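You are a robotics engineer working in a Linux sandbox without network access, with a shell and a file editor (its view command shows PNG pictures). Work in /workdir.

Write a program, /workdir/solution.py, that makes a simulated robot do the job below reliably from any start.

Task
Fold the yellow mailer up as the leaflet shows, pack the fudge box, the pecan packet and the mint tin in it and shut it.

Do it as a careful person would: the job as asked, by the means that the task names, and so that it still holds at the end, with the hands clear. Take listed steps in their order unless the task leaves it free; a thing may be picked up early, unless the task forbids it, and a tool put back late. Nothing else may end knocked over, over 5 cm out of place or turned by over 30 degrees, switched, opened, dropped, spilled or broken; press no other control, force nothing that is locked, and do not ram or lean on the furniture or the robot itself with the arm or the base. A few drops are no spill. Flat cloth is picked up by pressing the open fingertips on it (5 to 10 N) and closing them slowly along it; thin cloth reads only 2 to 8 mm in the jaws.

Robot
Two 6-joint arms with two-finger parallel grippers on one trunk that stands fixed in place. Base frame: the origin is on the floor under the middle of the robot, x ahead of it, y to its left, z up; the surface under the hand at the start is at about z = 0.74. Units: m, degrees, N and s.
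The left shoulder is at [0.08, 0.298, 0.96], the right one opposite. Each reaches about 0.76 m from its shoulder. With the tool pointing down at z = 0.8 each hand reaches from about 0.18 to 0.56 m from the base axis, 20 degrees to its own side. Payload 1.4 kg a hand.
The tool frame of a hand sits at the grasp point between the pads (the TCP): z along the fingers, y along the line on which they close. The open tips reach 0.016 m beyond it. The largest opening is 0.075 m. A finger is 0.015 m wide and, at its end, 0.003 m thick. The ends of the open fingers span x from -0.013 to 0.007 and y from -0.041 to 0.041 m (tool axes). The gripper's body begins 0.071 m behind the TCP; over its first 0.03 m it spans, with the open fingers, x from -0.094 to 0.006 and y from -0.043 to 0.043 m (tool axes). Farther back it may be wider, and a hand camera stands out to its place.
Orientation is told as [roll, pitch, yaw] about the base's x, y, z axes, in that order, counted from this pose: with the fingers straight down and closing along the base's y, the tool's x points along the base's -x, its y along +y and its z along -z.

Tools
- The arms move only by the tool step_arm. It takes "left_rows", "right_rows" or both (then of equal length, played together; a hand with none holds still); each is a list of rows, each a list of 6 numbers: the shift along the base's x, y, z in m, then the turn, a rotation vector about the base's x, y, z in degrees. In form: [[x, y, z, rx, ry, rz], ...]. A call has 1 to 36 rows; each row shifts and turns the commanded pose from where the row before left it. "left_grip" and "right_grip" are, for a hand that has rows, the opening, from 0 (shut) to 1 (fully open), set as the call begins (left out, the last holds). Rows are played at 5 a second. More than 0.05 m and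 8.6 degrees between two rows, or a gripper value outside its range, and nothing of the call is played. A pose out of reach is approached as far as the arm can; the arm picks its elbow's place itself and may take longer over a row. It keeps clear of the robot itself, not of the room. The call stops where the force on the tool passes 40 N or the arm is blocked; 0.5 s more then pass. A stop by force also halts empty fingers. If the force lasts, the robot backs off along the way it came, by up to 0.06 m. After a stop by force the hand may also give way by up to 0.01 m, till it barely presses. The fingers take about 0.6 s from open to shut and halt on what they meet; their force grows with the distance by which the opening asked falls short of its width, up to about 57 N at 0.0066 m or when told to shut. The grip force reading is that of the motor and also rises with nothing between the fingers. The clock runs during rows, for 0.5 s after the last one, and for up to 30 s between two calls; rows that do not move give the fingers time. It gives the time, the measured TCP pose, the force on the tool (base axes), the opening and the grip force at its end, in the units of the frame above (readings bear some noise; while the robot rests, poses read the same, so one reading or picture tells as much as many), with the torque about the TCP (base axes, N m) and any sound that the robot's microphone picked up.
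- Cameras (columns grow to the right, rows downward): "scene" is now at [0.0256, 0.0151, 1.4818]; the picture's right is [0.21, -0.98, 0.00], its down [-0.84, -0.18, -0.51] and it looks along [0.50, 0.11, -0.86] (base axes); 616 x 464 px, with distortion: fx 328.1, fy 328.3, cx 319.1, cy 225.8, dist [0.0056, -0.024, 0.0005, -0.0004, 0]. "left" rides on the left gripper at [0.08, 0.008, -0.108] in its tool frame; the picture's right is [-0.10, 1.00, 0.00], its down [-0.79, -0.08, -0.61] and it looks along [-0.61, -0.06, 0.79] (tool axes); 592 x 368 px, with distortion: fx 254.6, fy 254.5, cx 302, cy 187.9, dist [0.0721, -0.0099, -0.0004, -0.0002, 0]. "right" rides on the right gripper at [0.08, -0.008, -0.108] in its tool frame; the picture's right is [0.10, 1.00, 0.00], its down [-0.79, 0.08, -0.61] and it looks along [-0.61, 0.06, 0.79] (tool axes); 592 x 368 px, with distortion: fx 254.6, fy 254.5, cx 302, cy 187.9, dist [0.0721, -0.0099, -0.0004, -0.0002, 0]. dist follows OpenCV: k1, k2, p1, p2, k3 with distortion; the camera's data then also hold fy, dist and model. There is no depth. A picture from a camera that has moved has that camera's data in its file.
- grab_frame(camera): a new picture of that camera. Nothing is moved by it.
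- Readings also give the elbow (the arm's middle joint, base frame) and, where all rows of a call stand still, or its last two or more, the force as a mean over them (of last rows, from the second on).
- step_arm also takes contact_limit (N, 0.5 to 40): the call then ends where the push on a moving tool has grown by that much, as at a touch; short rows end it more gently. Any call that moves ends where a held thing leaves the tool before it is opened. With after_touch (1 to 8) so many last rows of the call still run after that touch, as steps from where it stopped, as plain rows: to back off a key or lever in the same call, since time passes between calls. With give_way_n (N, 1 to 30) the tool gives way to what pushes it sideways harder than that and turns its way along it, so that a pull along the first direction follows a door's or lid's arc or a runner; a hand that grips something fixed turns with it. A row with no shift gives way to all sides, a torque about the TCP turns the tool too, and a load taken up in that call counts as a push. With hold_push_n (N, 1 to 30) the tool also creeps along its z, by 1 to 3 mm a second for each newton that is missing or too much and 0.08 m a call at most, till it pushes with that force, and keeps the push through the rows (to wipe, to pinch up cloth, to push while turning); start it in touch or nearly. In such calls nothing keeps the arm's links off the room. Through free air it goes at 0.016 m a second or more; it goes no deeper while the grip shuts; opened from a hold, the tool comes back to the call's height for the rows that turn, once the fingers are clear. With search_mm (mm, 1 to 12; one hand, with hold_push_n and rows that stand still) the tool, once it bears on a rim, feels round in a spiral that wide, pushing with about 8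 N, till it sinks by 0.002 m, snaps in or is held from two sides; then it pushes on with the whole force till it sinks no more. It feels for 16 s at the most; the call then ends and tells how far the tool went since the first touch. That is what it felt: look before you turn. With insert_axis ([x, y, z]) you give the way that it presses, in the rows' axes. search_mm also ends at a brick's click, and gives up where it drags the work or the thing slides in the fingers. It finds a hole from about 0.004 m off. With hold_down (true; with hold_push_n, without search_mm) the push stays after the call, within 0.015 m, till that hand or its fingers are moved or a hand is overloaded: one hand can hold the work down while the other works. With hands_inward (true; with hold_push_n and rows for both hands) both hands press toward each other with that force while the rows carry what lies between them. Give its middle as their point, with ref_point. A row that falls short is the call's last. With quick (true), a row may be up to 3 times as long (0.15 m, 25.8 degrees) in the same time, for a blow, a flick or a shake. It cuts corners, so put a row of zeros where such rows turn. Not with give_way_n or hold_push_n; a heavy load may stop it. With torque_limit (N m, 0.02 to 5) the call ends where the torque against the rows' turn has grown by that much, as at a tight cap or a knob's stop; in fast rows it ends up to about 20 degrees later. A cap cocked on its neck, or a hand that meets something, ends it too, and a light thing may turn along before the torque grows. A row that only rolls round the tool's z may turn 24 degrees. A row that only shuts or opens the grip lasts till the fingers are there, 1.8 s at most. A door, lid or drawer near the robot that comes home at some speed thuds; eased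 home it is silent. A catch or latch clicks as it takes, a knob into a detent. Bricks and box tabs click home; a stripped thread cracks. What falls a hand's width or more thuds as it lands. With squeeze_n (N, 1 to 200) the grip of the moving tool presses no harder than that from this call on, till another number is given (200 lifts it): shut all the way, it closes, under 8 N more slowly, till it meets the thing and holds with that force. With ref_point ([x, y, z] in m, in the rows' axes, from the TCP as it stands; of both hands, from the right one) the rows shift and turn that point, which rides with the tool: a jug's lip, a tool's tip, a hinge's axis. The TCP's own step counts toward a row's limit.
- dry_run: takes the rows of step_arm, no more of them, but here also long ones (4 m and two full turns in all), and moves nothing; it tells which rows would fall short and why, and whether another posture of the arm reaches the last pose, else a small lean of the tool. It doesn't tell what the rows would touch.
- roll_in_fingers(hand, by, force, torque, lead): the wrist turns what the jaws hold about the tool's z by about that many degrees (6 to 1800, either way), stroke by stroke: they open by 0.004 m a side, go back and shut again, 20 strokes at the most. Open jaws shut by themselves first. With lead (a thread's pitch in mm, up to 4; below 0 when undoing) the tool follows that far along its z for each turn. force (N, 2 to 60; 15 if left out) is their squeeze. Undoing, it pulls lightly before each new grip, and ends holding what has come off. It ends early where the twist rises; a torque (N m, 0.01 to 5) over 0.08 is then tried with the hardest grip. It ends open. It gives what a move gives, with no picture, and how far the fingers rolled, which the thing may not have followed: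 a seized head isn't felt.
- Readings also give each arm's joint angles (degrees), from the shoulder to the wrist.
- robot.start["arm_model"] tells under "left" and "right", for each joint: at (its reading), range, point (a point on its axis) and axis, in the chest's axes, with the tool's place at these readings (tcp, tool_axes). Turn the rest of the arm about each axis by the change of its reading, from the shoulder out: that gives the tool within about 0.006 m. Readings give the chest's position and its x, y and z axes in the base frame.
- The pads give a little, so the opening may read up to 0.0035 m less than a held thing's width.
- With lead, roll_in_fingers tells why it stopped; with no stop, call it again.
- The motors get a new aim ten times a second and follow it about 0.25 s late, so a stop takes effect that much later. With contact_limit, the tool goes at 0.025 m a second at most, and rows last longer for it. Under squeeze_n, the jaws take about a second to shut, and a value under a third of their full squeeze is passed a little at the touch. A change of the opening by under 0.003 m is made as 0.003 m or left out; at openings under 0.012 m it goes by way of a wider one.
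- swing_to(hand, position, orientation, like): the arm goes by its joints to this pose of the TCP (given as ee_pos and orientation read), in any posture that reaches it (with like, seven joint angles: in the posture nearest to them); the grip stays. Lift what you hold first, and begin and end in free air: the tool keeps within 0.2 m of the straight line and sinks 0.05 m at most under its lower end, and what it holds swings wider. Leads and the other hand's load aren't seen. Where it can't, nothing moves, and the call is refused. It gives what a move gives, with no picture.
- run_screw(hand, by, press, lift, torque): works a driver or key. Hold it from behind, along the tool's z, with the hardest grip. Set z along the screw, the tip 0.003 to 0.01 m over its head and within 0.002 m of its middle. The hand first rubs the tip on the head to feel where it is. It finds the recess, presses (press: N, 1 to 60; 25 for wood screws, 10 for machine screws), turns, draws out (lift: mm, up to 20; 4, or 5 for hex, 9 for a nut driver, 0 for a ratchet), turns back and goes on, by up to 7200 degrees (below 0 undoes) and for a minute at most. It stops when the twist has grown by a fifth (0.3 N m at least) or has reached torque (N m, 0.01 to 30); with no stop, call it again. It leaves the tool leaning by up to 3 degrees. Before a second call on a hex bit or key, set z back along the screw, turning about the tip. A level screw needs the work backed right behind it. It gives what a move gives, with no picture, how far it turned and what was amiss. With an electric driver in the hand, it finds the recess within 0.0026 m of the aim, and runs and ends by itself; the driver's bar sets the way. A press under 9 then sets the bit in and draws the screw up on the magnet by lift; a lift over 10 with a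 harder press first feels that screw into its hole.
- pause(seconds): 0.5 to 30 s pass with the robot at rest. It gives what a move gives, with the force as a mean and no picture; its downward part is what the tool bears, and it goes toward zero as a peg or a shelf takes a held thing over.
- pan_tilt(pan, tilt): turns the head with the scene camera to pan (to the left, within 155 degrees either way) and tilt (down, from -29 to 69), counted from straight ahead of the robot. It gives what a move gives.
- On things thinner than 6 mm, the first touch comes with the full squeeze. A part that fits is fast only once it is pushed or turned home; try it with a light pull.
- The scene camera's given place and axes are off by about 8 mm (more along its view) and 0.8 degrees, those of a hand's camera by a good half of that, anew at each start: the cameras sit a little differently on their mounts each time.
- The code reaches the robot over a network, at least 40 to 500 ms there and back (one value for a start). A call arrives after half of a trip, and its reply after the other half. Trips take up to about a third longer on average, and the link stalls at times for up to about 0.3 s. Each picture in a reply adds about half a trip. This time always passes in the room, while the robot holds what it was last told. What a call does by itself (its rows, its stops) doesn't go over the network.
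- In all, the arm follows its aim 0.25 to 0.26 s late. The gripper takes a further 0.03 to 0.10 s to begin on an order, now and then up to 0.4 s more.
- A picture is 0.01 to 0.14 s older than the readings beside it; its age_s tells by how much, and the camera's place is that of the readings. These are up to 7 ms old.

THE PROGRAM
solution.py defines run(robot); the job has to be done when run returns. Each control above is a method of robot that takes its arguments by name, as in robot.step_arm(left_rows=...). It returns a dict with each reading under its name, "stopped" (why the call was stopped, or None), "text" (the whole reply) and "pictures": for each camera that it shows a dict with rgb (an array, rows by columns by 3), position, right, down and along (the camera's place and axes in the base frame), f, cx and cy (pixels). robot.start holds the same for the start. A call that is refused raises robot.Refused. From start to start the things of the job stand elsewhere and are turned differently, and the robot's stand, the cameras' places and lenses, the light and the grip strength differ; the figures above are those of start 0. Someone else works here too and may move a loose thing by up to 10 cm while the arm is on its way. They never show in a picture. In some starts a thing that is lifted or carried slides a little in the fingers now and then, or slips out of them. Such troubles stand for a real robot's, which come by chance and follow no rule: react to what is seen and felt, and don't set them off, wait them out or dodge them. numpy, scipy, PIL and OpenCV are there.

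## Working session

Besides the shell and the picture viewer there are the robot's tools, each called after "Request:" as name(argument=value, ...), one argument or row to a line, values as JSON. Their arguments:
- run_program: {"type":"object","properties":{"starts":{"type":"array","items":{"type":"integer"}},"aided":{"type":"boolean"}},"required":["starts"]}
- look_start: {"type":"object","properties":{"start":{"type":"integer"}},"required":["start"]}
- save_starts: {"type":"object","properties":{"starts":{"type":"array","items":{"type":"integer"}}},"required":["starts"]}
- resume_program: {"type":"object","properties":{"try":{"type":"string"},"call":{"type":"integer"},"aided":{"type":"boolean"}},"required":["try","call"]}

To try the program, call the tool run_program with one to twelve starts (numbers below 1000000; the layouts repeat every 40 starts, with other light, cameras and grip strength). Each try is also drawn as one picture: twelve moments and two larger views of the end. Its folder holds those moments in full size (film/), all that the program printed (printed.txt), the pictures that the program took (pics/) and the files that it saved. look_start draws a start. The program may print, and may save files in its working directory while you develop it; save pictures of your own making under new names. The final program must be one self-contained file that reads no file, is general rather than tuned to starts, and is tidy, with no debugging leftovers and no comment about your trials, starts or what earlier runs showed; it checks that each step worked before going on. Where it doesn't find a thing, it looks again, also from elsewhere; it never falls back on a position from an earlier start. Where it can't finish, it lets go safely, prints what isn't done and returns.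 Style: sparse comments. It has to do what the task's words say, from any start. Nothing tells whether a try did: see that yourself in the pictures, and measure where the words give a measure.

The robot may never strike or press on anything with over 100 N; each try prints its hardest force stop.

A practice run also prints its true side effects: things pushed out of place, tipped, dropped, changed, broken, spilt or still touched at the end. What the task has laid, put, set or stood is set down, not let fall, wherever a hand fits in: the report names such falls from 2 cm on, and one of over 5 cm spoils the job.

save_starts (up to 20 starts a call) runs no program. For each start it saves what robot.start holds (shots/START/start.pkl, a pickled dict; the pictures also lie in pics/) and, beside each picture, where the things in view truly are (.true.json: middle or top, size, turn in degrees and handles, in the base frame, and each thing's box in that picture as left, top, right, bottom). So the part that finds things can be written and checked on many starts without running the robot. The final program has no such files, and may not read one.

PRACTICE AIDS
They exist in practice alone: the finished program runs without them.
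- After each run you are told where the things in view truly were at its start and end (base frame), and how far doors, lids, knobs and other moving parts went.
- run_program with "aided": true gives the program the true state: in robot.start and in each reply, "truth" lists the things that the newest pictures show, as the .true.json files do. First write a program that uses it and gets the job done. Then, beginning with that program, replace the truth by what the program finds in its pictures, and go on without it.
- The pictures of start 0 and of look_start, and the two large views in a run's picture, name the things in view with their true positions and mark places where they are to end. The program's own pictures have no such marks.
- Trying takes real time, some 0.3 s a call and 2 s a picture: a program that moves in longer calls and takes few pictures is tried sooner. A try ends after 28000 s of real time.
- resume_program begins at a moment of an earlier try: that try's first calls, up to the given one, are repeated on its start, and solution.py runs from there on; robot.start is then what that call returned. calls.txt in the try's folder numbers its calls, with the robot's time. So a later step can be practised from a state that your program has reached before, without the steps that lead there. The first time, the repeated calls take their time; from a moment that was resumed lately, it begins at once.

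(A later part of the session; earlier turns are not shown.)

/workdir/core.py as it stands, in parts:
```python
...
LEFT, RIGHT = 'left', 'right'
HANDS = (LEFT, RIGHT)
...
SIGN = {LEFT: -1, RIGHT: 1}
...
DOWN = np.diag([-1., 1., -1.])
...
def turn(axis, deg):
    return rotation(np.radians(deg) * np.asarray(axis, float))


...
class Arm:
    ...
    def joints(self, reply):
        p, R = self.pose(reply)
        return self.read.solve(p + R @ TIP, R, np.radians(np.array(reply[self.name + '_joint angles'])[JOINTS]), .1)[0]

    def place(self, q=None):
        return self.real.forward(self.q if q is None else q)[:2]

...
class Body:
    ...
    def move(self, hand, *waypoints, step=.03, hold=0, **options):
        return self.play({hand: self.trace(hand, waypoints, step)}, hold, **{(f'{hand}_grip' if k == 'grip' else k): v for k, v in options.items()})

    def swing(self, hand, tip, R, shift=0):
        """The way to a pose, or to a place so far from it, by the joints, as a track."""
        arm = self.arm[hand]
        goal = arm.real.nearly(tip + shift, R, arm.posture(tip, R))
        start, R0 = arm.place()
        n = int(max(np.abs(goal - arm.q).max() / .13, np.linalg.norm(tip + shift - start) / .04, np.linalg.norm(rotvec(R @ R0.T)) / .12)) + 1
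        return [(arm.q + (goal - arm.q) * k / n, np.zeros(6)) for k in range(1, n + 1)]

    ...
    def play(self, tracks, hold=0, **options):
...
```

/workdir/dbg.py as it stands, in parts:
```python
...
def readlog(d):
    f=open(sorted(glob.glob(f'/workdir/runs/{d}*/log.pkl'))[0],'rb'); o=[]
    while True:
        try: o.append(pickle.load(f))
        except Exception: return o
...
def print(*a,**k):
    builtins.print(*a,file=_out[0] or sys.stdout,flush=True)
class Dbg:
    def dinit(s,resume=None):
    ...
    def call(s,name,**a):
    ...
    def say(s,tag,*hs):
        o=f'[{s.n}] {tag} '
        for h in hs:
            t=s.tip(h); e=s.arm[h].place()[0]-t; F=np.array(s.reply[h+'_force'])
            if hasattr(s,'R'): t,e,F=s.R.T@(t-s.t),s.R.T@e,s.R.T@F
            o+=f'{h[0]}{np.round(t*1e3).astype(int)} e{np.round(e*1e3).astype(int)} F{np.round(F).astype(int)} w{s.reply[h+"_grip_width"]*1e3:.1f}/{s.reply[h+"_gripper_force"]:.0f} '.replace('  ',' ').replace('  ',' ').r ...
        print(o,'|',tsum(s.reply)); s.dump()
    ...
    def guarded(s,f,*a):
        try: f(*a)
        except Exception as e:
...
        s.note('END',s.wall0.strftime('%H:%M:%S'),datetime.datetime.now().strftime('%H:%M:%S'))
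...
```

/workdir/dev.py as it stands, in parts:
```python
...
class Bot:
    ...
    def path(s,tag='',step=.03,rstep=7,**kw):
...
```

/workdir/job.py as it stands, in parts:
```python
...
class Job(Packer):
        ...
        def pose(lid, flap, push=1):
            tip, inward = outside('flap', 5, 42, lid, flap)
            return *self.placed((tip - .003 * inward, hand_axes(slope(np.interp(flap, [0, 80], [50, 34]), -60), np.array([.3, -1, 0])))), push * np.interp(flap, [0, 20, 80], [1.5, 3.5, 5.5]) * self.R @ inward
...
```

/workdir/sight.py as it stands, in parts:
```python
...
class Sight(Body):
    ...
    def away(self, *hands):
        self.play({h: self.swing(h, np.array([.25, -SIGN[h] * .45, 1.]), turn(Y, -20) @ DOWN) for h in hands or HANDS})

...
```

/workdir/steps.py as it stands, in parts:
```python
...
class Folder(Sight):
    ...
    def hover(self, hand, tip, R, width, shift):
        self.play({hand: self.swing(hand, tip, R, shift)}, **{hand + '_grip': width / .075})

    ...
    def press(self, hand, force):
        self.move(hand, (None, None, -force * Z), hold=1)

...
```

```bash
cd /workdir && cat dbg.py fake.py full.py last.sh mont.py solution.py; ls runs | tail -8; ls runs/090_start0 runs/090_start0/film
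```

```text
import sys,pickle,glob,os,time,traceback,datetime
from core import *
from dev import tsum,SH
np.set_printoptions(precision=4,suppress=True,linewidth=200)
def readlog(d):
    f=open(sorted(glob.glob(f'/workdir/runs/{d}*/log.pkl'))[0],'rb'); o=[]
    while True:
        try: o.append(pickle.load(f))
        except Exception: return o
_out=[None]
import builtins
def print(*a,**k):
    builtins.print(*a,file=_out[0] or sys.stdout,flush=True)
class Dbg:
    def dinit(s,resume=None):
        s.n=0; s.log=open('log.pkl','wb'); s.fake=type(s.robot).__name__=='Fake'; s.digest=[]; s.wall0=datetime.datetime.now()
        if not s.fake: _out[0]=open('dbg.txt','w')
        if resume:
            L=readlog(resume[0]); last=[e for e in L if e['n']<=resume[1] and e['name']!='state' or e['n']==resume[1] and len(resume)>2 and e['args']==resume[2]][-1]
            last=[e for e in L if e['n']<=resume[1]][-1] if len(resume)==2 else last
            pickle.dump(last,s.log)
            s.__dict__.update(last['d']); s.n=resume[1]; s.digest=[]
            b=glob.glob(f'/workdir/runs/{resume[0]}*/backdrop.pkl')
            if b: s.backdrop=pickle.load(open(b[0],'rb')); pickle.dump(s.backdrop,open('backdrop.pkl','wb'))
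            if s.fake:
                for h in HANDS: s.robot.c[h]=list(s.arm[h].command); s.robot.q[h]=s.arm[h].q
    def dump(s,name='state',a=None):
        d={k:v for k,v in s.__dict__.items() if k not in('robot','log','n','fake','backdrop','digest','wall0') and not callable(v)}; d['reply']={k:v for k,v in s.reply.items() if k not in('pictures','arm_model')}
        pickle.dump(dict(n=s.n,name=name,args=a,d=d),s.log); s.log.flush()
    def call(s,name,**a):
        r=super().call(name,**a); s.n+=1
        s.dump(name,a)
        if name=='grab_frame' and not s.fake:
            p=r['pictures'][a['camera']]; pickle.dump(p,open(f"p{s.n:03d}_{a['camera']}.pkl",'wb'))
        ex=' '.join(l for l in r['text'].split('\n') if not l.startswith(('time','left_','right_','chest','head','left joints','right joints')))
        ex=re.sub(r'(?i)[^.]*stops so far.*','',ex)
        if ex.strip() and name!='grab_frame': print(f'  <{s.n}>',ex[:200])
        return r
    def say(s,tag,*hs):
        o=f'[{s.n}] {tag} '
        for h in hs:
            t=s.tip(h); e=s.arm[h].place()[0]-t; F=np.array(s.reply[h+'_force'])
            if hasattr(s,'R'): t,e,F=s.R.T@(t-s.t),s.R.T@e,s.R.T@F
            o+=f'{h[0]}{np.round(t*1e3).astype(int)} e{np.round(e*1e3).astype(int)} F{np.round(F).astype(int)} w{s.reply[h+"_grip_width"]*1e3:.1f}/{s.reply[h+"_gripper_force"]:.0f} '.replace('  ',' ').replace('  ',' ').replace('[ ','[')
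        print(o,'|',tsum(s.reply)); s.dump()
    def truthpose(s):
        for t in s.reply.get('truth',[]):
            if t['name']=='yellow mailer': return np.array([*t['centre'][:2],.74]),turn(Z,t['yaw'])
    def surveyed(s):
        s.gauge=(np.zeros(3),np.eye(3))
        if s.truthpose(): t,R=s.truthpose(); G=s.R@R.T; s.gauge=(s.t-G@t,G); s.note('SURVEY gauge',(s.t-t)*1e3,np.degrees(rotvec(G))[2:],'foot',s.foot[:,:2].ravel())
        pickle.dump(s.backdrop,open('backdrop.pkl','wb'))
    def note(s,*a):
        o=f"[{s.n}] {s.reply.get('time',0):.0f}s "+' '.join(str(np.round(np.array(x,float),2) if isinstance(x,(tuple,np.ndarray)) else x) for x in a); print(o); s.dump('state',str(a[0]))
        if a[0] in('TROUBLE','END'): s.digest.append(o+' | '+tsum(s.reply))
    def seen(s,shape,share):
        o=f'[{s.n}] see q{share:.2f} '
        if s.truthpose() and hasattr(s,'gauge'):
            t,R=s.truthpose(); t,R=s.gauge[0]+s.gauge[1]@t,s.gauge[1]@R
            e=R.T@(shape.t-t)*1e3; a=wrap(shape.yaw-np.degrees(np.arctan2(R[1,0],R[0,0]))); o+=f'err({e[0]:.1f},{e[1]:.1f},{a:.1f}) '
            if np.linalg.norm(e)+2*abs(a)>9: s.digest.append(o)
        o+=f'moved {np.linalg.norm(shape.t-s.t)*1e3:.0f}/{wrap(shape.yaw-s.yaw()):.0f} '+' '.join(f'{SHORT[n]}~{shape.angles[n]:.0f}' for n,d in s.doubts.items() if d>5)
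        print(o,'|',tsum(s.reply))
    def seen_item(s,name,score,middle,yaw):
        o=f'[{s.n}] item {name} {score:.2f} {middle[:2].round(3)} {yaw:.0f}'
        for t in s.reply.get('truth',[]):
            if t['name']==name: o+=f" err{np.round((middle-s.gauge[0]-s.gauge[1]@t['centre'])[:2]*1e3)} {wrap(yaw-t['yaw'],180):.0f} tilt {t['tilt']}"
        print(o)
    def guarded(s,f,*a):
        try: f(*a)
        except Exception as e:
            traceback.print_exc(file=_out[0] or sys.stdout,limit=-3); s.digest.append(f'[{s.n}] FAILED {e!r}')
        s.note('END',s.wall0.strftime('%H:%M:%S'),datetime.datetime.now().strftime('%H:%M:%S'))
        builtins.print('DIGEST\n'+'\n'.join(x[:170] for x in s.digest[-8:]))
NAMES={'front wall':'front','back wall':'back','lid':'lid','tuck flap':'flap'}
for h in HANDS: NAMES.update({f'{h} front ear':f'{h} front ear',f'{h} back ear':f'{h} back ear',f'{h} outer wall':f'{h} wall',f'{h} wall top':f'{h} rim',f'{h} inner wall':f'{h} liner',f'{h} lid wing':f'{h} wing'})
SHORT={v:SH[k] for k,v in NAMES.items()}
def where(s): return '>'.join(f.name for f in traceback.extract_tb(sys.exc_info()[2])[2:])
Dbg.where=where
def rest_of_work(s,first):
    real=s.insist; on=[False]
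    def insist(step,*a,**k):
        on[0]|=(step.__name__,*a)[:len(first.split())]==tuple(first.split())
        if on[0]: return real(step,*a,**k)
    s.insist=insist; s.surveyed=lambda:None; call=s.call; s.call=lambda n,**k: call(n,**k) if n!='pan_tilt' else None
    s.work(); del s.insist,s.surveyed,s.call
Dbg.rest_of_work=rest_of_work
import pickle,numpy as np,json,glob
from dev import *
class Fake:
    fake=True
    class Refused(Exception): pass
    def __init__(s,start=0):
        s.n=start; s.start=pickle.load(open(f'/workdir/shots/{start}/start.pkl','rb')); s.last=dict(s.start)
        s.K={h:Kin(s.start,h) for h in H}; s.q={h:s.K[h].q0.copy() for h in H}
        s.c={h:list(s.K[h].fk(s.q[h])) for h in H}; s.t=0; s.T={}; import core; s.C={h:core.Chain(s.start,h) for h in H}
        for f in glob.glob(f'/workdir/shots/{start}/pics/*.true.json'):
            for t in json.load(open(f))['things']: s.T[t['name']]=t
    def rep(s):
        r=dict(s.last); r['stopped']=None; r['text']='click'; r['time']=s.t
        for h in H:
            p,R=s.K[h].fk(s.q[h]); r[h+'_ee_pos']=list(p); r[h+'_orientation']=list(R2ori(R))
            a=np.zeros(7); a[J]=np.degrees(s.q[h]); r[h+'_joint angles']=list(a)
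        s.last=r; return r
    def step_arm(s,**k):
        for h in H:
            if h+'_grip' in k:
                assert 0<=k[h+'_grip']<=1
                s.last[h+'_grip_width']=max(.003,.075*k[h+'_grip']); s.last[h+'_gripper_force']=5
            for row in k.get(h+'_rows',[]):
                s.c[h]=[s.c[h][0]+row[:3],Rot.from_rotvec(row[3:],degrees=True).as_matrix()@s.c[h][1]]
                s.q[h]=s.C[h].solve(s.c[h][0]+s.c[h][1]@TIP,s.c[h][1],s.q[h])[0]
        s.t+=.5+.2*max(len(k.get(h+'_rows',[])) for h in H)
        return s.rep()
    def grab_frame(s,camera): return dict(pictures={camera:s.start['pictures'][camera]},text='')
    def pause(s,seconds): s.t+=seconds; return s.rep()
    def pan_tilt(s,**k): return s.rep()
def blind(start,quiet=True):
    """The whole job with perfect, made-up perception: finds reach and code errors."""
    import job,pack,sight,dbg,io,contextlib,os
    from core import np,turn,Z
    f=Fake(start); os.chdir('/workdir/tmp')
    class B(dbg.Dbg,job.Job):
        def survey(s):
            s.away(); m=f.T['yellow mailer']; s.t,s.R=np.array([*m['centre'][:2],.74]),turn(Z,m['yaw'])
            x=FOOT[start]; s.foot=np.array([[x,-.1,.74],[x,.28,.74]]); s.leaflet=x-.02; s.edge=x-.46
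            s.items={n:(np.array([*f.T[n]['centre'][:2],.74]),f.T[n]['yaw']) for n in pack.ITEMS if n in f.T}
        def locate(s): return 0
        def glance(s): return sight.Shape.__new__(type('S',(sight.Shape,),dict(t=s.t,yaw=s.yaw())))
        def look(s,c): return None
        def spot(s,*n): pass
        def check_load(s,*a): pass
        def side_look(s,*a): return True
        def say(s,*a): pass
        def rake(s,n):
            super().rake(n); m,y=s.items[n]; w=(np.array([.42,np.sign(m[1])*.3,.74])-m); s.items[n]=m+w*min(1,.09/np.linalg.norm(w)),y; s.digest.append('rake '+n)
        def park(s,n): super().park(n); s.digest.append(f'park {n[:4]} {s.items[n][0][:2].round(2)}')
        def lead(s,w): super().lead(w); s.digest.append('lead')
    pack.find_item=lambda v,n,m,r,yaws,*a:(2,m,np.mean(yaws))
    b=B(f); b.dinit(); o=io.StringIO()
    with contextlib.redirect_stdout(o): b.guarded(b.work)
    if not quiet: print('\n'.join(l for l in o.getvalue().split('\n') if 'click' not in l))
    print(start,f'{f.t:.0f}s',b.n,'; '.join(x[:130] for x in b.digest if 'END' not in x))
FOOT=dict(enumerate([.72,.72,.7,.75,.69,.72,.73,.78,.7,.72,.74,.62,.76,.76,.7,.74,.72,.68,.68,.68,.7,.76,.7,.75,.74,.81,.76,.72,.74,.68,.66,.7,.64,.66,.69,.79,.68,.72,.7,.62]))
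if __name__=='__main__':
    import sys
    a=[int(x) for x in sys.argv[1:]] or range(40)
    for n in a: blind(n,len(a)>1)
import sys; sys.path.insert(0,'/workdir')
from dbg import *
from job import *
class B(Dbg,Job): pass
def run(robot):
    b=B(robot); b.dinit(); b.guarded(b.work)
#!/bin/bash
# last.sh [run-prefix] : the debug log, tidied
d=$(ls -d /workdir/runs/${1}* | tail -1)
sed -e 's/M\[[^]]*\] //' $d/dbg.txt | cut -c1-${W:-230}
import sys,glob
from PIL import Image,ImageDraw
# usage: mont.py out cols scale files...
out,cols,sc=sys.argv[1],int(sys.argv[2]),float(sys.argv[3])
fs=sys.argv[4:]
ims=[]
for f in fs:
    m=Image.open(f).convert('RGB')
    if f.endswith('left.png') or f.endswith('right.png'): m=m.rotate(180)
    m=m.resize((int(m.width*sc),int(m.height*sc)),Image.LANCZOS)
    ImageDraw.Draw(m).text((3,3),f.split('/')[-1],fill=(0,255,0)); ims.append(m)
w=max(m.width for m in ims);h=max(m.height for m in ims)
W=Image.new('RGB',(w*cols,h*((len(ims)+cols-1)//cols)))
for i,m in enumerate(ims): W.paste(m,((i%cols)*w,(i//cols)*h))
W.save(out)
import sys; sys.path.insert(0,'/workdir')
from dbg import *
from job import *
class B(Dbg,Job):
    def go(self):
        self.lock(LEFT)
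        self.seat(LEFT)
        self.locate()
        self.hold_side(LEFT)
        self.release(RIGHT, .04, .03)
        self.move(RIGHT, self.side_pose(RIGHT, 130, 150, 70))
        self.expect('right wall', 46)
        self.holder = LEFT
        self.locate()
        self.roll(RIGHT)
        self.lock(RIGHT)
        self.seat(RIGHT)
        self.away(RIGHT)
        self.slide(LEFT)
        self.rest_of_work('pack')
def run(robot):
    b=B(robot); b.dinit(('088_start0',247)); b.guarded(b.go)
085_start4
086_start0
087_start0
087_start4
087_start7
088_start0
089_start0
090_start0
runs/090_start0:
backdrop.pkl
calls.txt
dbg.txt
film
film.png
log.pkl
p277_scene.pkl
p286_scene.pkl
p322_scene.pkl
p323_scene.pkl
p326_left.pkl
p335_scene.pkl
p338_left.pkl
p342_scene.pkl
p346_left.pkl
p351_scene.pkl
p354_left.pkl
p358_scene.pkl
p362_left.pkl
p367_scene.pkl
p370_right.pkl
p374_scene.pkl
p378_right.pkl
p383_scene.pkl
p385_scene.pkl
p401_scene.pkl
pics
printed.txt
solution.py

runs/090_start0/film:
00_450s.png
01_500s.png
02_560s.png
03_592s.png
04_659s.png
05_668s.png
06_689s.png
07_717s.png
08_743s.png
09_770s.png
10_816s.png
11_831s.png
```

```bash
cd /workdir && W=190 ./last.sh 090_start0 | sed -n '1,200p'
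```

```text
[248] squeezed l[-89 -7 21] e[3 -5 -2] F[-5 0 3] w10.5/27  | y-91 t0 F=88 B=89 lfe=90 rfe=90 lbe=90 rbe=91 lo=90.4 lt=69.3 li=110.3 ro=90.4 rt=1 ri=3 rw=1 
[250] gripped l[-89 -14 22] e[1 0 5] F[-1 2 1] w9.7/14  | y-91 t0 F=88 B=89 lfe=90 rfe=90 lbe=90 rbe=91 lo=90.4 lt=68.4 li=111.2 ro=90.4 ri=3 rw=1 
[251] dragged l[-89 -18 18] e[1 4 9] F[0 2 14] w9.7/13  | y-91 t0 F=88 B=89 lfe=90 rfe=90 lbe=90 rbe=91 lo=90.4 lt=74.1 li=107.3 ro=90.4 ri=3 
[254] eased l[-90 -15 21] e[2 1 6] F[1 0 -2] w16.8/0  | y-90 t0 F=88 B=89 lfe=90 rfe=90 lbe=90 rbe=91 lo=89.8 lt=73.1 li=105.3 ro=90.4 ri=3 
[256] gripped l[-89 -15 21] e[1 0 6] F[-2 1 0] w9.4/20  | y-91 t0 F=88 B=89 lfe=90 rfe=90 lbe=90 rbe=91 lo=90.4 lt=75.8 li=105.6 ro=90.4 ri=3 
[257] dragged l[-90 -19 18] e[2 5 9] F[1 2 16] w9.4/20  | y-91 t0 F=88 B=89 lfe=90 rfe=90 lbe=90 rbe=91 lo=90.4 lt=74.2 li=105.4 ro=90.4 ri=3 
[260] eased l[-90 -15 21] e[2 1 6] F[1 2 0] w17.2/0  | y-90 t0 F=88 B=89 lfe=90 rfe=90 lbe=90 rbe=91 lo=89.7 lt=74.5 li=104.0 ro=90.4 ri=3 
[262] gripped l[-90 -15 21] e[2 0 6] F[-1 2 0] w9.4/15  | y-90 t0 F=88 B=89 lfe=90 rfe=90 lbe=90 rbe=91 lo=90.4 lt=75.4 li=104.2 ro=90.4 ri=3 
[263] dragged l[-92 -22 16] e[4 7 11] F[-1 2 17] w9.4/15  | y-90 t0 F=88 B=89 lfe=90 rfe=90 lbe=90 rbe=91 lo=90.4 lt=78.0 li=101.6 ro=90.4 ri=3 
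[266] eased l[-91 -15 20] e[3 1 7] F[-1 1 -1] w17.5/0  | y-90 t0 F=88 B=89 lfe=90 rfe=90 lbe=90 rbe=91 lo=89.7 lt=78.3 li=100.2 ro=90.4 ri=3 
[268] gripped l[-90 -15 21] e[2 0 6] F[-1 1 -1] w9.4/14  | y-90 t0 F=88 B=89 lfe=90 rfe=90 lbe=90 rbe=91 lo=90.4 lt=80.2 li=101.2 ro=90.4 ri=3 
  <269> heard: click, click
[269] dragged l[-91 -20 17] e[3 5 10] F[-1 1 18] w9.4/15  | y-90 t0 F=88 B=89 lfe=90 rfe=90 lbe=90 rbe=91 lo=90.4 lt=80.6 li=100.8 ro=90.4 ri=3 
[272] eased l[-91 -15 21] e[3 1 6] F[0 1 -1] w17.5/0  | y-90 t0 F=88 B=89 lfe=90 rfe=90 lbe=90 rbe=91 lo=89.6 lt=80.6 li=99.8 ro=90.4 ri=3 
[275] seated l[-88 -25 69] e[0 5 1] F[-1 -1 23] w0.0/39  | y-90 t0 F=88 B=89 lfe=90 rfe=90 lbe=90 rbe=91 lo=90.3 lt=88.6 li=91.1 ro=90.4 ri=3 
[277] see q0.93 err(-1.1,0.0,-0.2) moved 4/-1  | y-90 t0 F=88 B=89 lfe=90 rfe=90 lbe=90 rbe=91 lo=89.6 lt=88.2 li=91.1 ro=90.4 ri=3 
[280] pinched l[-90 -21 38] e[0 0 10] F[-1 -1 4] w9.4/18  | y-90 t0 F=88 B=89 lfe=90 rfe=90 lbe=90 rbe=91 lo=89.6 lt=88.3 li=92.1 ro=90.4 ri=3 
[281] holds l[-89 -23 37] e[-1 2 11] F[1 -1 10] w9.4/18  | y-90 t0 F=88 B=89 lfe=90 rfe=90 lbe=90 rbe=91 lo=89.6 lt=88.3 li=92.1 ro=90.4 ri=3 
[286] see q0.97 err(-0.7,0.0,-0.6) moved 0/-0  | y-90 t0 F=88 B=89 lfe=90 rfe=85 lbe=90 lo=89.6 ro=50 rt=1 ri=17 
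[288] stood r[91 -19 92] e[-1 -3 0] F[2 0 0] w0.0/44  | y-90 t0 F=88 B=89 lfe=90 rfe=90 lbe=90 rbe=90 lo=89.8 ro=90.1 rt=4 ri=22 
[290] down r[78 -17 54] e[2 -5 -4] F[1 -1 3] w44.5/0  | y-90 t0 F=88 B=89 lfe=90 rfe=90 lbe=90 rbe=90 lo=89.6 ro=90.0 rt=81.5 ri=40 
[291] low r[80 -8 24] e[6 -4 -5] F[-2 1 2] w44.9/0  | y-90 t0 F=88 B=89 lfe=90 rfe=90 lbe=90 rbe=90 lo=89.6 ro=90.1 rt=99.0 ri=48 
[292] squeezed r[89 -5 26] e[-3 -7 -7] F[5 -2 5] w9.7/29  | y-89 t1 F=88 B=89 lfe=90 rfe=90 lbe=90 rbe=90 lo=90.4 ro=90.4 rt=69.1 ri=110.9 
[294] gripped r[89 -10 28] e[-1 -5 -1] F[0 2 0] w9.4/17  | y-90 t0 F=88 B=88 lfe=90 rfe=90 lbe=90 rbe=90 lo=90.2 ro=90.4 rt=74.3 ri=105.9 
[295] dragged r[92 -13 25] e[-4 -1 2] F[0 2 12] w9.4/16  | y-90 t0 F=88 B=88 lfe=90 rfe=90 lbe=90 rbe=90 lo=89.9 ro=90.4 rt=74.5 ri=105.7 
[298] eased r[91 -20 23] e[-3 6 4] F[0 1 0] w17.5/0  | y-90 t0 F=88 B=88 lfe=90 rfe=90 lbe=90 rbe=90 lo=89.9 ro=89.7 rt=76.3 ri=102.9 
[300] gripped r[90 -19 23] e[-2 4 4] F[1 0 2] w9.0/29  | y-90 t0 F=88 B=88 lfe=90 rfe=90 lbe=90 rbe=90 lo=90.0 ro=90.4 rt=76.7 ri=103.6 
[301] dragged r[92 -23 22] e[-4 8 5] F[1 1 19] w9.0/28  | y-90 t0 F=88 B=88 lfe=90 rfe=90 lbe=90 rbe=90 lo=89.9 ro=90.4 rt=76.7 ri=103.6 
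[304] eased r[92 -21 22] e[-4 7 5] F[0 0 0] w17.2/0  | y-90 t0 F=88 B=88 lfe=90 rfe=90 lbe=90 rbe=90 lo=90.0 ro=89.7 rt=76.9 ri=102.3 
[306] gripped r[90 -20 23] e[-2 6 4] F[1 1 1] w9.4/17  | y-90 t0 F=88 B=88 lfe=90 rfe=90 lbe=90 rbe=90 lo=90.0 ro=90.4 rt=78.8 ri=101.5 
  <307> heard: click, click
[307] dragged r[94 -26 20] e[-6 12 7] F[1 2 22] w9.4/18  | y-90 t0 F=88 B=88 lfe=90 rfe=90 lbe=90 rbe=90 lo=89.9 ro=90.4 rt=79.6 ri=100.7 
[310] eased r[91 -20 23] e[-3 6 4] F[0 -1 0] w17.2/0  | y-90 t0 F=89 B=89 lfe=90 rfe=90 lbe=90 rbe=90 lo=90.0 ro=89.6 rt=79.7 ri=99.6 
  <313> the right forearm leant on something, up to 6 N
[313] seated r[86 -22 69] e[2 2 1] F[0 -1 19] w0.0/41  | y-90 t0 F=89 B=89 lfe=90 rfe=90 lbe=90 rbe=90 lo=89.9 ro=90.0 rt=88.4 ri=92.0 
[322] see q0.97 err(-0.9,-0.6,0.3) moved 1/-0  | y-92 t0 
[322] 667s STEP pack fudge box 2.7
[323] item fudge box 2.24 [0.301 0.412] 22 err[-1. -2.] 0 tilt 0
[326] item fudge box 2.84 [0.299 0.417] 202 err[-3.  3.] 0 tilt 0
[328] grip l[-416 -142 3] e[-1 8 3] F[1 0 12] w48.0/16  | y-92 t0 F=89 B=89 lbe=90 lo=89.6 lt=87.5 li=91.9 
[331] set l[-420 -126 3] e[-1 5 1] F[2 -2 13] w48.0/15  | y-92 t0 F=89 B=89 lbe=90 lo=89.6 lt=87.5 li=91.9 
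[335] item fudge box 2.20 [0.313 0.411] 136 err[-1. -2.] 2 tilt 0
[338] item fudge box 2.24 [0.312 0.412] 136 err[-2. -1.] 2 tilt 0
[340] grip l[-414 -119 7] e[3 0 3] F[-3 -6 14] w48.0/15  | y-92 t0 F=89 B=89 lbe=90 lo=89.6 lt=87.5 li=91.9 
[342] see q0.97 err(-0.9,-0.6,0.3) moved 0/-0  | y-92 t0 F=89 B=89 lbe=90 lo=89.6 lt=87.5 li=91.9 
[345] over l[-1 7 77] e[1 0 11] F[-1 -2 -1] w48.0/15  | y-92 t0 F=89 B=89 rfe=90 lbe=90 lo=89.6 lt=87.5 li=91.9 ro=89.6 rt=87.4 ri=92.0 
[347] set l[2 7 11] e[-2 0 -1] F[-1 -3 9] w48.0/15  | y-92 t0 F=89 B=89 lfe=90 rfe=90 lbe=90 rbe=90 lo=89.6 lt=88.5 li=91.9 ro=89.6 rt=87.4 ri=92.0 
[350] 716s STEP pack pecan packet 20.7
[351] item pecan packet 1.93 [0.507 0.438] 162 err[-1. -2.] 2 tilt 0
[354] item pecan packet 2.12 [0.514 0.44 ] 160 err[6. 0.] 0 tilt 0
[356] grip l[-445 91 10] e[5 -7 0] F[-1 -3 3] w49.1/12  | y-92 t0 B=89 lbe=90 lo=89.6 lt=87.5 li=91.9 
[358] see q0.94 err(-0.4,-0.6,0.0) moved 2/-0  | y-92 t0 B=89 lbe=90 lo=89.6 lt=87.5 li=91.9 
[361] over l[2 9 80] e[-2 -2 7] F[-1 -1 0] w49.1/12  | y-92 t0 F=89 B=89 rfe=90 rbe=90 lo=89.6 lt=87.5 li=91.9 ro=89.6 rt=87.4 ri=92.0 
[363] set l[3 8 29] e[-3 -1 -1] F[0 -3 11] w49.1/12  | y-92 t0 F=89 B=89 lfe=90 rfe=90 rbe=90 lo=89.6 lt=87.5 li=91.9 ro=89.6 rt=87.4 ri=92.0 
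[366] 743s STEP pack mint tin 37.7
[367] item mint tin 2.01 [ 0.453 -0.378] 18 err[-1.  2.] 0 tilt 0
[370] item mint tin 1.91 [ 0.452 -0.379] 198 err[-2.  1.] 0 tilt 0
[372] grip r[377 27 9] e[1 0 1] F[0 -1 1] w44.1/10  | y-92 t0 F=89 B=89 rfe=90 ro=89.6 rt=87.4 ri=92.0 
[374] see q0.90 err(-0.6,-0.5,0.0) moved 0/-0  | y-92 t0 F=89 B=89 rfe=90 ro=89.6 rt=87.4 ri=92.0 
[377] over r[1 6 85] e[-1 1 3] F[1 -2 0] w44.1/11  | y-92 t0 F=89 B=89 lfe=90 lbe=90 lo=89.6 lt=87.5 li=91.9 ro=89.6 rt=87.4 ri=92.0 
[379] set r[0 6 47] e[0 1 -1] F[0 -2 9] w43.7/10  | y-92 t0 F=89 B=89 lfe=90 rfe=90 lo=89.6 lt=87.5 li=91.9 ro=89.6 rt=87.4 ri=92.0 
[382] 770s STEP fold_wings
[383] see q0.90 err(-0.5,-0.5,0.0) moved 0/-0  | y-92 t0 
[385] see q0.91 err(-0.6,-0.3,0.0) moved 0/-0  | y-92 t0 F=89 lfe=90 lo=89.6 lt=87.5 li=91.9 ro=89.6 rt=87.4 ri=92.0 
[387] pinched l[-118 57 125] e[-2 -1 8] F[-1 1 4] w2.0/57 r[119 55 131] e[1 1 2] F[1 0 3] w2.0/57  | y-92 t0 F=89 lfe=90 lo=89.6 lt=87.5 li=91.9 ro=89.6 rt=87.4 ri=92.0 
[388] folded l[-102 26 126] e[-2 0 7] F[-1 3 2] w2.0/57 r[104 23 131] e[0 3 3] F[2 2 1] w2.0/57  | y-92 t0 F=89 lfe=90 rfe=90 lo=89.6 lt=87.5 li=91.9 ro=89.6 rt=87.4 ri=92.0 L=-2 lw=54 rw=53
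[389] folded l[-69 15 122] e[-1 3 15] F[-1 2 0] w20.3/1 r[78 18 131] e[2 1 3] F[4 -1 1] w2.0/56  | y-91 t0 F=89 lfe=90 lo=89.6 lt=87.5 li=91.9 ro=89.6 rt=87.4 ri=92.0 L=-1 lw=98 rw=94 
[390] folded l[-63 -25 76] e[-7 5 18] F[-2 -1 2] w20.3/0 r[76 -19 90] e[4 2 2] F[2 0 2] w2.0/57  | y-90 t0 F=89 lfe=90 rfe=90 lo=90.1 lt=87.3 li=92.0 ro=89.6 rt=87.4 ri=92.0 lw=105 rw=95 
[395] on l[-20 16 118] e[0 -9 6] F[1 4 1] w0.0/42 r[79 -19 90] e[1 2 2] F[0 1 2] w2.0/57  | y-91 t0 F=90 B=91 rfe=90 lt=87.3 ro=89.6 rt=87.3 ri=92.0 L=40 lw=88 rw=93 
[398] down l[-17 -6 75] e[-3 -14 -3] F[-3 0 14] w0.0/42  | y-88 t0 F=90 B=91 lfe=90 lo=89.6 lt=87.3 li=92.1 rt=87.3 L=88 lw=89 rw=89 
[401] see q0.96 err(-1.2,-1.1,-0.2) moved 12/4  | y-88 t0 F=89 lfe=90 lt=87.3 lw=88 
[401] wings  | y-88 t0 F=89 lfe=90 lt=87.3 lw=88 
[401] 816s STEP shut
[403] planted l[18 87 6] e[4 -1 -3] F[-1 0 20] w0.0/42  | y-88 t0 F=90 B=91 lo=89.6 lt=87.3 li=92.1 ro=89.6 rt=87.3 ri=92.0 L=61 lw=88 rw=88 
  <405> right hand out of reach, approached as far as the arm can: row 15 (row 15: the arm would meet the robot's body; short by 0.007 m and 1.0 degrees)
[405] 831s TROUBLE shut a move fell short bend_flap>move>play
Traceback (most recent call last):
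  File "/workdir/job.py", line 84, in bend_flap
    self.move(RIGHT, (tip, R), *[pose(*stage) for stage in between([(61, 0), (86, 0), (86, 41), (84, 61)], (3, 6))], step=.01, hold=1)
    ~~~~~~~~~^^^^^^^^^^^^^^^^^^^^^^^^^^^^^^^^^^^^^^^^^^^^^^^^^^^^^^^^^^^^^^^^^^^^^^^^^^^^^^^^^^^^^^^^^^^^^^^^^^^^^^^^^^^^^^^^^^^^^^^^^
  File "/workdir/core.py", line 206, in move
    return self.play({hand: self.trace(hand, waypoints, step)}, hold, **{(f'{hand}_grip' if k == 'grip' else k): v for k, v in options.items()})
           ~~~~~~~~~^^^^^^^^^^^^^^^^^^^^^^^^^^^^^^^^^^^^^^^^^^^^^^^^^^^^^^^^^^^^^^^^^^^^^^^^^^^^^^^^^^^^^^^^^^^^^^^^^^^^^^^^^^^^^^^^^^^^^^^^^^^^
  File "/workdir/core.py", line 258, in play
    raise Trouble(self.reply['stopped'] or 'a move fell short')
core.Trouble: a move fell short
[405] 831s END 01:53:15 01:59:23
```

View /workdir/runs/090_start0/film.png

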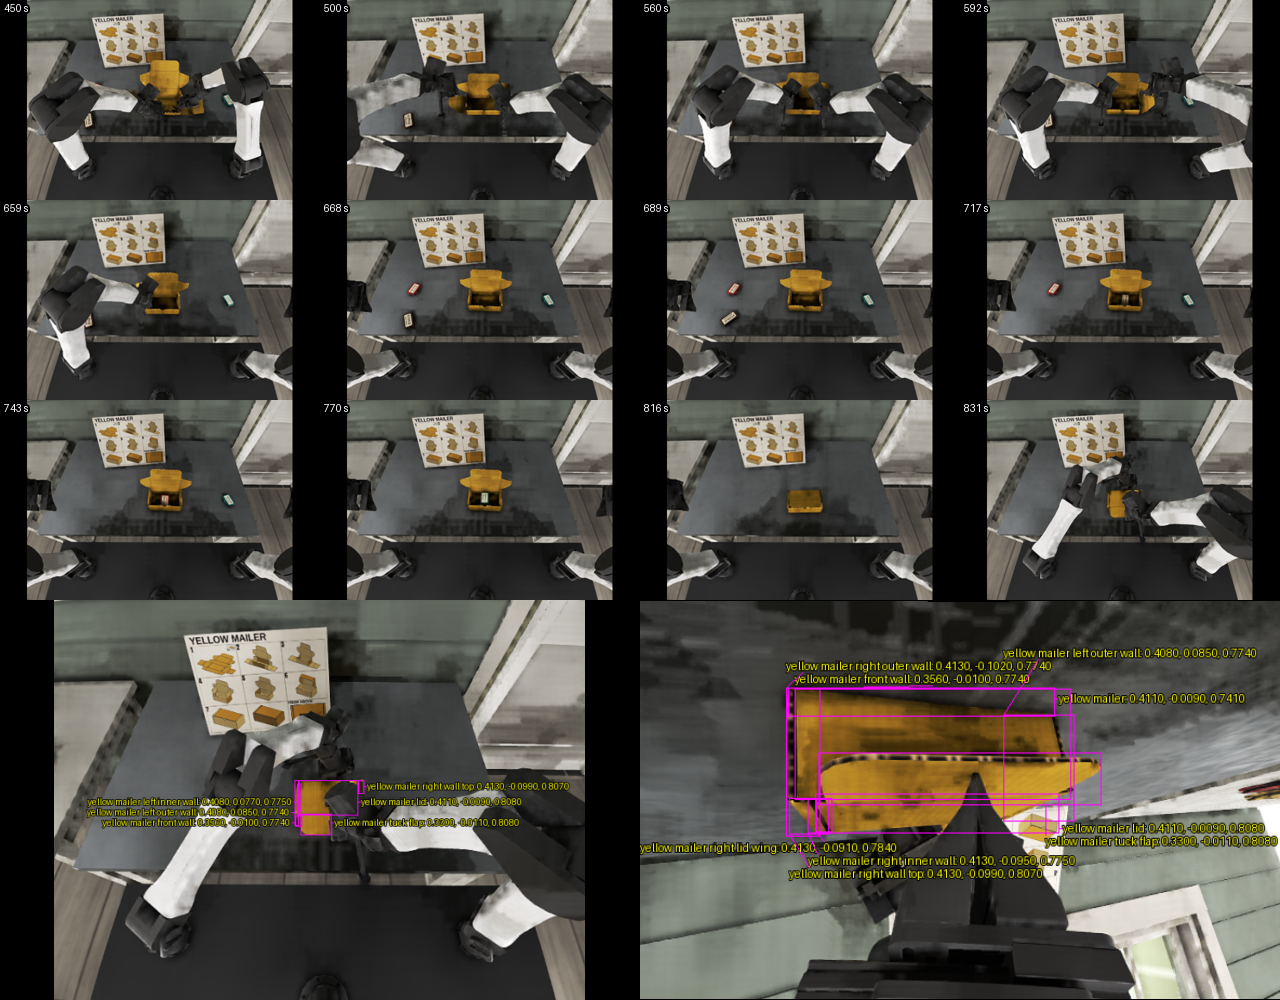

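```bash
cd /workdir && cat > tmp/drift.py <<'E'
import sys; sys.path.insert(0,'/workdir')
from dbg import *
from job import *
for run in sys.argv[1:]:
    L=readlog(run); print(run)
    for h in HANDS:
        o=[]; prev=None
        for e in L:
            if e['name']!='step_arm' or h+'_rows' not in e['args']: continue
            a=e['d']['arm'][h]; r=e['d']['reply']
            tip=a.place()[0]
            if np.linalg.norm(tip-[.25,-SIGN[h]*.45,1.])<.003:
                p,R=a.pose(r); t2=a.place(a.joints(r))[0]
                o.append(f"{e['n']}:{np.round((tip-t2)*1e3).astype(int)}".replace('  ',' '))
            if r['stopped']: o.append(f"{e['n']}:STOP")
        print(h,' '.join(o))
E
python3 tmp/drift.py 087_start0 088_start0 089_start0 090_start0 087_start7; W=150 ./last.sh 088_start0 | head -60
```

```text
087_start0
left 2:[ 1 0 -1] 19:[-1 -1 -4] 60:[1 0 0] 78:[ 1 0 -2] 101:[-6 0 -1] 111:[-1 0 -1] 126:[-3 0 1] 181:[-7 0 -3] 249:STOP
right 2:[ 2 0 -1] 35:[ 0 0 -5] 49:[ 2 1 -2] 61:[ 3 -2 1] 90:[ 2 -1 -2] 113:[ 1 -2 1] 139:[ 2 -2 -2] 185:[ 0 2 -1]
088_start0
left 
right 
089_start0
left 
right 
090_start0
left 321:[3 1 6] 334:[-2 -1 6] 350:[-4 -2 6] 366:[-4 -2 5] 400:[-2 3 6]
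right 315:[ 1 1 -2] 382:[-1 1 -2] 400:[ 5 -1 0]
087_start7
left 2:[1 1 0] 19:[-3 -3 -5] 49:[ 1 -4 -6] 60:[0 0 3] 74:[ 1 -1 -2] 75:[ 1 0 -2] 114:[ 1 -1 -3] 149:[ 1 2 -4] 187:[-2 -3 -2] 257:STOP
right 2:[ 1 1 -1] 35:[ 0 -2 -4] 56:STOP 60:[ 3 -2 -1] 99:[ 1 2 -1] 101:[2 0 0] 127:[-1 1 -2] 137:[ 3 0 -3] 191:[0 1 1]
[217] see q0.97 err(-0.6,-0.9,0.4) moved 5/1 B~58 | y-91 t0 F=77 B=58 lfe=77 rfe=76 lbe=75 rbe=74 lo=42 lt=1 li=24 ri=18 
[219] low r[234 -19 4] e[3 7 3] F[0 0 1] w0.0/0  | y-91 t0 F=77 B=58 lfe=77 rfe=76 lbe=75 lo=42 lt=1 li=24 ri=18 
[220] under r[218 -17 4] e[-1 5 3] F[3 0 1] w0.0/0  | y-91 t0 F=77 B=58 lfe=77 rfe=76 lbe=75 rbe=74 lo=42 lt=1 li=24 ri=20 
[221] stood r[87 -15 96] e[3 -7 -4] F[2 -1 2] w0.0/0  | y-91 t0 F=77 B=58 lfe=77 rfe=87 lbe=75 rbe=85 lo=42 lt=1 li=24 ro=82.1 rt=10 ri=45 
[222] 466s STEP fold_sides
[223] see q0.97 err(-0.1,-1.3,0.3) moved 1/-0 B~58 | y-91 t0 F=77 B=58 lfe=77 rfe=76 lbe=75 lo=42 lt=1 li=24 ro=40 rt=1 ri=24 
[225] stood r[96 -23 52] e[-4 1 -1] F[2 -2 2] w45.6/1  | y-91 t0 F=77 B=58 lfe=77 rfe=84 lbe=75 rbe=78 lo=42 lt=1 li=24 ro=70.7 rt=2 ri=26 
[226] front l[-62 -56 44] e[4 -3 4] F[-2 -2 6] w2.3/57 r[97 -23 51] e[-5 1 0] F[4 -1 2] w45.6/0  | y-91 t0 F=89 B=58 lfe=83 rfe=88 lbe=75 rbe=78 lo=38
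[227] pinched r[94 -20 56] e[-2 -2 -5] F[3 -3 7] w5.1/57  | y-90 t0 F=88 B=58 lfe=83 rfe=90 lbe=75 rbe=90 lo=38 lt=1 li=24 ro=90.4 rt=1 ri=4 
[232] see q0.98 err(-2.6,-0.8,-1.0) moved 3/-0 B~57 | y-90 t0 F=88 B=58 lfe=83 rfe=90 lbe=75 rbe=90 lo=38 lt=1 li=24 ro=90.4 rt=1 ri=4 
[235] pinched l[-96 49 42] e[-1 1 5] F[0 -1 4] w2.7/14  | y-90 t0 F=88 B=58 lfe=83 rfe=90 lbe=75 rbe=90 lo=38 lt=1 li=24 ro=90.4 rt=1 ri=4 lw=1 
[236] upright l[-90 25 34] e[-1 -1 5] F[1 4 2] w2.7/14  | y-89 t0 F=88 B=89 lfe=83 rfe=90 lbe=86 rbe=90 lo=38 lt=1 li=24 ro=90.4 rt=2 ri=4 
[242] see q0.97 err(-1.3,-1.4,0.3) moved 2/1 B~89 | y-90 t0 F=88 B=89 rfe=90 rbe=90 lt=1 li=24 ro=90.4 rt=1 ri=3 rw=1 
[244] stood l[-89 -17 90] e[-1 -5 2] F[-2 -2 1] w0.0/44  | y-90 t0 F=88 B=89 lfe=90 rfe=90 lbe=90 rbe=91 lo=89.8 lt=4 li=26 ro=90.4 rt=1 ri=3 
[246] down l[-76 -16 52] e[-4 -6 -2] F[-1 -1 3] w44.5/0  | y-90 t0 F=88 B=89 lfe=89 rfe=90 lbe=89 rbe=91 lo=89.0 lt=82.7 li=46 ro=90.4 rt=1 ri=3 
[247] low l[-79 -8 20] e[-7 -4 -1] F[3 0 1] w44.5/0  | y-90 t0 F=88 B=89 lfe=90 rfe=90 lbe=90 rbe=91 lo=90.2 lt=99.1 li=54 ro=90.4 rt=1 ri=3 
[248] squeezed l[-89 -7 21] e[3 -5 -2] F[-5 0 3] w10.5/27  | y-91 t0 F=88 B=89 lfe=90 rfe=90 lbe=90 rbe=91 lo=90.4 lt=69.1 li=110.9 ro=90.4 rt=1 ri=3 
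[250] eased l[-89 -14 14] e[3 2 5] F[-1 3 6] w11.3/2  | y-90 t0 F=88 B=89 lfe=90 rfe=90 lbe=90 rbe=91 lo=90.3 lt=70.3 li=109.7 ro=90.4 rt=1 ri=3 
[254] seated l[-88 -25 69] e[0 5 1] F[0 0 22] w0.0/41  | y-90 t0 F=88 B=89 lfe=85 rfe=90 lbe=85 rbe=91 lo=51 lt=50 li=69.1 ro=90.4 ri=3 
[256] see q0.84 err(-36.2,0.4,-2.5) moved 37/-3  | y-90 t0 F=88 B=89 lfe=85 rfe=90 rbe=91 lo=50 lt=50 li=64.4 ro=90.4 ri=3 
[259] pinched l[-102 -25 38] e[12 4 10] F[-2 1 1] w0.0/5  | y-90 t0 F=88 B=89 lfe=79 rfe=90 lbe=79 rbe=91 lo=11 lt=69.3 li=73.7 ro=90.4 ri=3 
[259] 540s TROUBLE fold_sides the side wall is not in the fingers hold_side>pinch>check_hold
Traceback (most recent call last):
  File "/workdir/steps.py", line 459, in hold_side
    self.pinch(hand, 'side wall', squeeze=20)
    ~~~~~~~~~~^^^^^^^^^^^^^^^^^^^^^^^^^^^^^^^
  File "/workdir/steps.py", line 190, in pinch
    self.check_hold(hand, panel)
    ~~~~~~~~~~~~~~~^^^^^^^^^^^^^
  File "/workdir/steps.py", line 194, in check_hold
    raise Trouble(f'the {panel} is not in the fingers')
core.Trouble: the side wall is not in the fingers
[259] 540s END 01:42:27 01:44:44
```

```bash
cd /workdir && cat > tmp/drift2.py <<'E'
import sys; sys.path.insert(0,'/workdir')
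from dbg import *
from job import *
h=sys.argv[1]
for spec in sys.argv[2:]:
    run,a0,a1=spec.split(':'); L=readlog(run); print(run)
    for e in L:
        if e['name']!='step_arm' or h+'_rows' not in e['args'] or not int(a0)<=e['n']<=int(a1): continue
        a=e['d']['arm'][h]; r=e['d']['reply']
        tip,R=a.place(); t2,R2=a.place(a.joints(r))
        o={k:(round(v,2)) for k,v in e['args'].items() if not k.endswith('rows')}
        print(e['n'],len(e['args'][h+'_rows']),np.round(tip*1e3).astype(int),'e',np.round((tip-t2)*1e3).astype(int),'dq',np.round(np.degrees(a.q-a.joints(r)),1),'f',np.round(a.force[:3]).astype(int),np.round(r[h+'_force']).astype(int),list(o.values()))
E
python3 tmp/drift2.py left 087_start0:176:217 088_start0:217:260 | sed 's/  */ /g;s/\[ /[/g'
```

```text
087_start0
176 11 [396 245 807] e [5 2 5] dq [-0.3 -0.5 -0.1 -0.8 -0.9 -1.3] f [0 0 0] [1 0 -1] [0.0]
177 6 [396 233 747] e [4 3 2] dq [-0.4 -0.2 -0.1 -0.7 -0.2 -0.2] f [0 0 0] [1 0 0] []
178 5 [396 213 747] e [1 1 2] dq [-0.3 -0.4 -0.1 0.4 -0.4 -0.5] f [0 0 0] [0 0 0] [15]
179 17 [385 86 832] e [-6 -1 1] dq [0.3 -0.7 0.5 0.6 -0.7 0.1] f [0 0 0] [-1 2 1] []
180 12 [386 201 880] e [-7 2 -2] dq [-0.3 -0.2 0.1 2. -0.2 -0.5] f [0 0 0] [-1 -1 -1] []
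181 8 [250 450 1000] e [-7 0 -3] dq [-0.9 0.6 -0.1 1.7 -0. -2.2] f [0 0 0] [0 -2 -1] []
187 14 [329 71 842] e [5 0 5] dq [-0.4 -0.9 0.2 -0.9 0.3 -0.2] f [0 0 0] [0 0 1] [0.6]
189 7 [338 56 786] e [0 -1 3] dq [0.1 -0.7 0.1 0.1 0. 0.4] f [0 0 0] [-1 1 0] []
190 5 [338 56 786] e [-3 1 1] dq [0.1 -0.7 0.4 0.5 -0.2 0.1] f [0 0 0] [-1 1 0] [0, 200]
191 3 [336 62 786] e [-5 3 2] dq [0.1 -0.8 0.2 1.6 -0.2 0.5] f [0 0 0] [1 -1 0] []
192 4 [336 62 786] e [-4 1 3] dq [0.1 -0.8 -0. 1.5 -0.1 0.8] f [1 0 -6] [0 -2 3] []
088_start0
226 4 [346 62 788] e [-3 -4 4] dq [0.4 -0.7 0.2 0.1 -0.8 0.1] f [0 0 -6] [-2 2 6] []
229 3 [346 62 788] e [-4 -3 3] dq [0.5 -0.8 0.5 -0. -0.6 0.3] f [0 0 0] [-1 1 0] []
230 4 [346 62 788] e [-3 -1 3] dq [0.4 -0.8 0.5 -0. 0.1 0.2] f [0 0 0] [-1 0 0] [0.53]
231 2 [345 81 834] e [-9 4 -2] dq [0.2 -0.3 0.5 1.5 0.1 0.2] f [0 0 0] [-1 0 -1] []
233 13 [456 104 873] e [-4 1 1] dq [-0. -0.4 0.4 0.6 -0. 1.1] f [0 0 0] [-2 1 0] [0.4]
234 8 [456 104 788] e [2 -1 4] dq [-0.1 -0.6 0.2 -0.5 -0.2 -0.2] f [0 0 0] [0 0 0] []
235 6 [456 104 788] e [1 1 5] dq [-0.2 -0.5 -0.4 0.9 -0.1 -0.3] f [0 0 0] [-1 0 4] [0, 14]
236 15 [431 98 778] e [-1 1 5] dq [0.1 -1. 0. 1.1 0.4 0.4] f [-1 0 -2] [4 -1 2] []
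238 2 [431 98 778] e [-1 0 4] dq [-0. -1.1 -0.1 1.5 -0.1 0.4] f [0 0 0] [3 0 0] []
239 4 [431 98 778] e [3 -1 7] dq [-0.2 -1.1 -0.6 1.4 -0.1 0.4] f [0 0 0] [1 0 0] [0.33]
240 3 [379 100 825] e [-3 4 1] dq [0.2 -0.5 -0.3 2.1 0.8 0.4] f [0 0 0] [0 0 -1] []
241 5 [384 137 890] e [-10 -1 2] dq [-0.1 -0.8 -0.1 2.5 -1.6 -0.2] f [0 0 0] [1 0 0] []
243 7 [377 223 800] e [9 2 10] dq [-0.4 -1.3 -0.1 -1.3 -1. -1.2] f [0 0 0] [0 -1 1] [0]
244 12 [381 98 832] e [-5 1 2] dq [0.2 -0.6 -0. 1.5 -0.2 0.3] f [0 0 0] [-2 2 1] []
245 2 [381 96 832] e [-2 -14 2] dq [0.7 -0.4 -0.1 -0.7 -2.4 0.7] f [0 0 0] [-2 5 2] [0.59, 200]
246 6 [381 88 790] e [-7 4 -2] dq [0. -0.4 0.7 0.9 -0.2 0.1] f [0 0 0] [-1 1 3] []
247 9 [391 94 759] e [-4 7 -1] dq [-0.2 -0.1 0.4 1.2 0.3 -0. ] f [0 0 0] [0 -3 1] []
248 8 [391 94 759] e [-5 -3 -2] dq [0.9 0.3 0.1 0.3 0.2 0.1] f [0 0 0] [0 5 3] [0, 30]
249 5 [391 94 759] e [-3 -2 0] dq [1.1 0.4 -0.5 1. 1.2 0.1] f [0 0 -11] [1 5 11] []
250 5 [391 94 759] e [2 -3 5] dq [0.8 -0.2 -1. 1.1 1.5 -0.1] f [0 0 -11] [2 1 6] [0.16, 200]
251 5 [391 94 759] e [0 -3 4] dq [0.8 -0.1 -0.9 1.1 1. 0.1] f [0 0 0] [0 0 0] [0.4]
252 4 [381 96 850] e [-9 6 -3] dq [0.1 -0.6 1.1 1.2 -0. 0.2] f [0 0 0] [0 0 -1] []
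253 15 [383 96 840] e [-1 3 3] dq [-0.1 -0.8 0.6 0.3 0. -1.4] f [0 0 0] [-1 1 0] [0.0]
254 11 [383 96 810] e [5 0 1] dq [-0.2 -0.3 0.5 -1.6 0.5 0.1] f [0 0 -16] [0 0 22] []
255 8 [378 96 849] e [-4 4 4] dq [-0. -0.3 -0.5 2. 0.1 0.2] f [0 0 0] [0 0 0] []
257 15 [389 136 848] e [1 -1 8] dq [0.1 -0.9 -0.7 1.1 0.3 0.8] f [0 0 0] [2 -2 -1] [0.47]
258 5 [389 136 788] e [4 -2 -18] dq [0. 3.1 1.3 -5.2 0. -0.1] f [0 0 0] [-11 5 28] []
259 6 [389 136 788] e [3 -12 10] dq [0.4 -1.3 -0.7 0.3 -1.9 0. ] f [0 0 0] [1 2 1] [0, 20]
```

```bash
cd /workdir && cat > solution.py <<'E'
import sys; sys.path.insert(0,'/workdir')
from dbg import *
from job import *
class B(Dbg,Job):
    def ref(self,tag):
        R=turn(Y,-20)@DOWN
        self.play({h:self.swing(h,np.array([.33,-SIGN[h]*.3,.9]),R) for h in HANDS},1)
        self.away()
        print(tag,*[np.round((self.arm[h].place()[0]-self.tip(h))*1e3,1) for h in HANDS])
    def go(self):
        h=LEFT; P=np.array([.25,.27,.74])
        self.ref('start'); self.ref('again')
        def low(): self.hover(h,P,DOWN,0,.05*Z)
        low(); self.move(h,(P+.03*Z,),contact_limit=15); self.move(h,(P+.05*Z,),contact_limit=15); self.ref('contact_limit free')
        low(); self.move(h,(None,),grip=.5,hold=3); self.move(h,(None,),grip=0,squeeze_n=13,hold=5); self.move(h,(None,),grip=.3,squeeze_n=200,hold=2); self.ref('squeeze')
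        low(); self.move(h,(P,),step=.01); self.press(h,20); self.say('pressed',h); self.press(h,0); self.move(h,(P+.05*Z,)); self.ref('press 20')
        low(); self.move(h,(P,),step=.01); self.move(h,(None,None,-20*Z),hold=2,contact_limit=35); self.say('pressed',h); self.press(h,0); self.move(h,(P+.05*Z,)); self.ref('press 20 cl')
        low(); self.move(h,(P,),step=.01); self.press(h,12); self.move(h,(None,),grip=.3,hold=2); self.move(h,(None,),grip=0,hold=2); self.press(h,0); self.move(h,(P+.05*Z,)); self.ref('press grip')
        low(); self.move(h,(P,),step=.01); self.press(h,10); self.move(RIGHT,(np.array([.3,-.3,.95]),)); self.move(RIGHT,(np.array([.3,-.35,.95]),),contact_limit=15); self.call('pause',seconds=20); self.press(h,0); self.move(h,(P+.05*Z,)); self.ref('press, other moves')
        low(); r=self.move(h,(P-.03*Z,),step=.005,contact_limit=5); print(r['stopped']); self.move(h,(P+.05*Z,)); self.ref('stopped')
        low(); r=self.move(h,(P-.03*Z,),step=.005,contact_limit=5); print(r['stopped']); self.move(h,(P+.05*Z,)); self.ref('stopped')
        for h in HANDS:
            p,R=self.arm[h].command
            r=self.call('swing_to',hand=h,position=p.tolist(),orientation=Rotation.from_matrix(R@DOWN.T).as_euler('xyz',degrees=True).tolist())
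            print('swing',r['time'],np.round((self.arm[h].place()[0]-self.tip(h))*1e3,1))
        self.ref('swung')
def run(robot):
    b=B(robot); b.dinit(); b.guarded(b.go)
E
```

```text
(no output)
```

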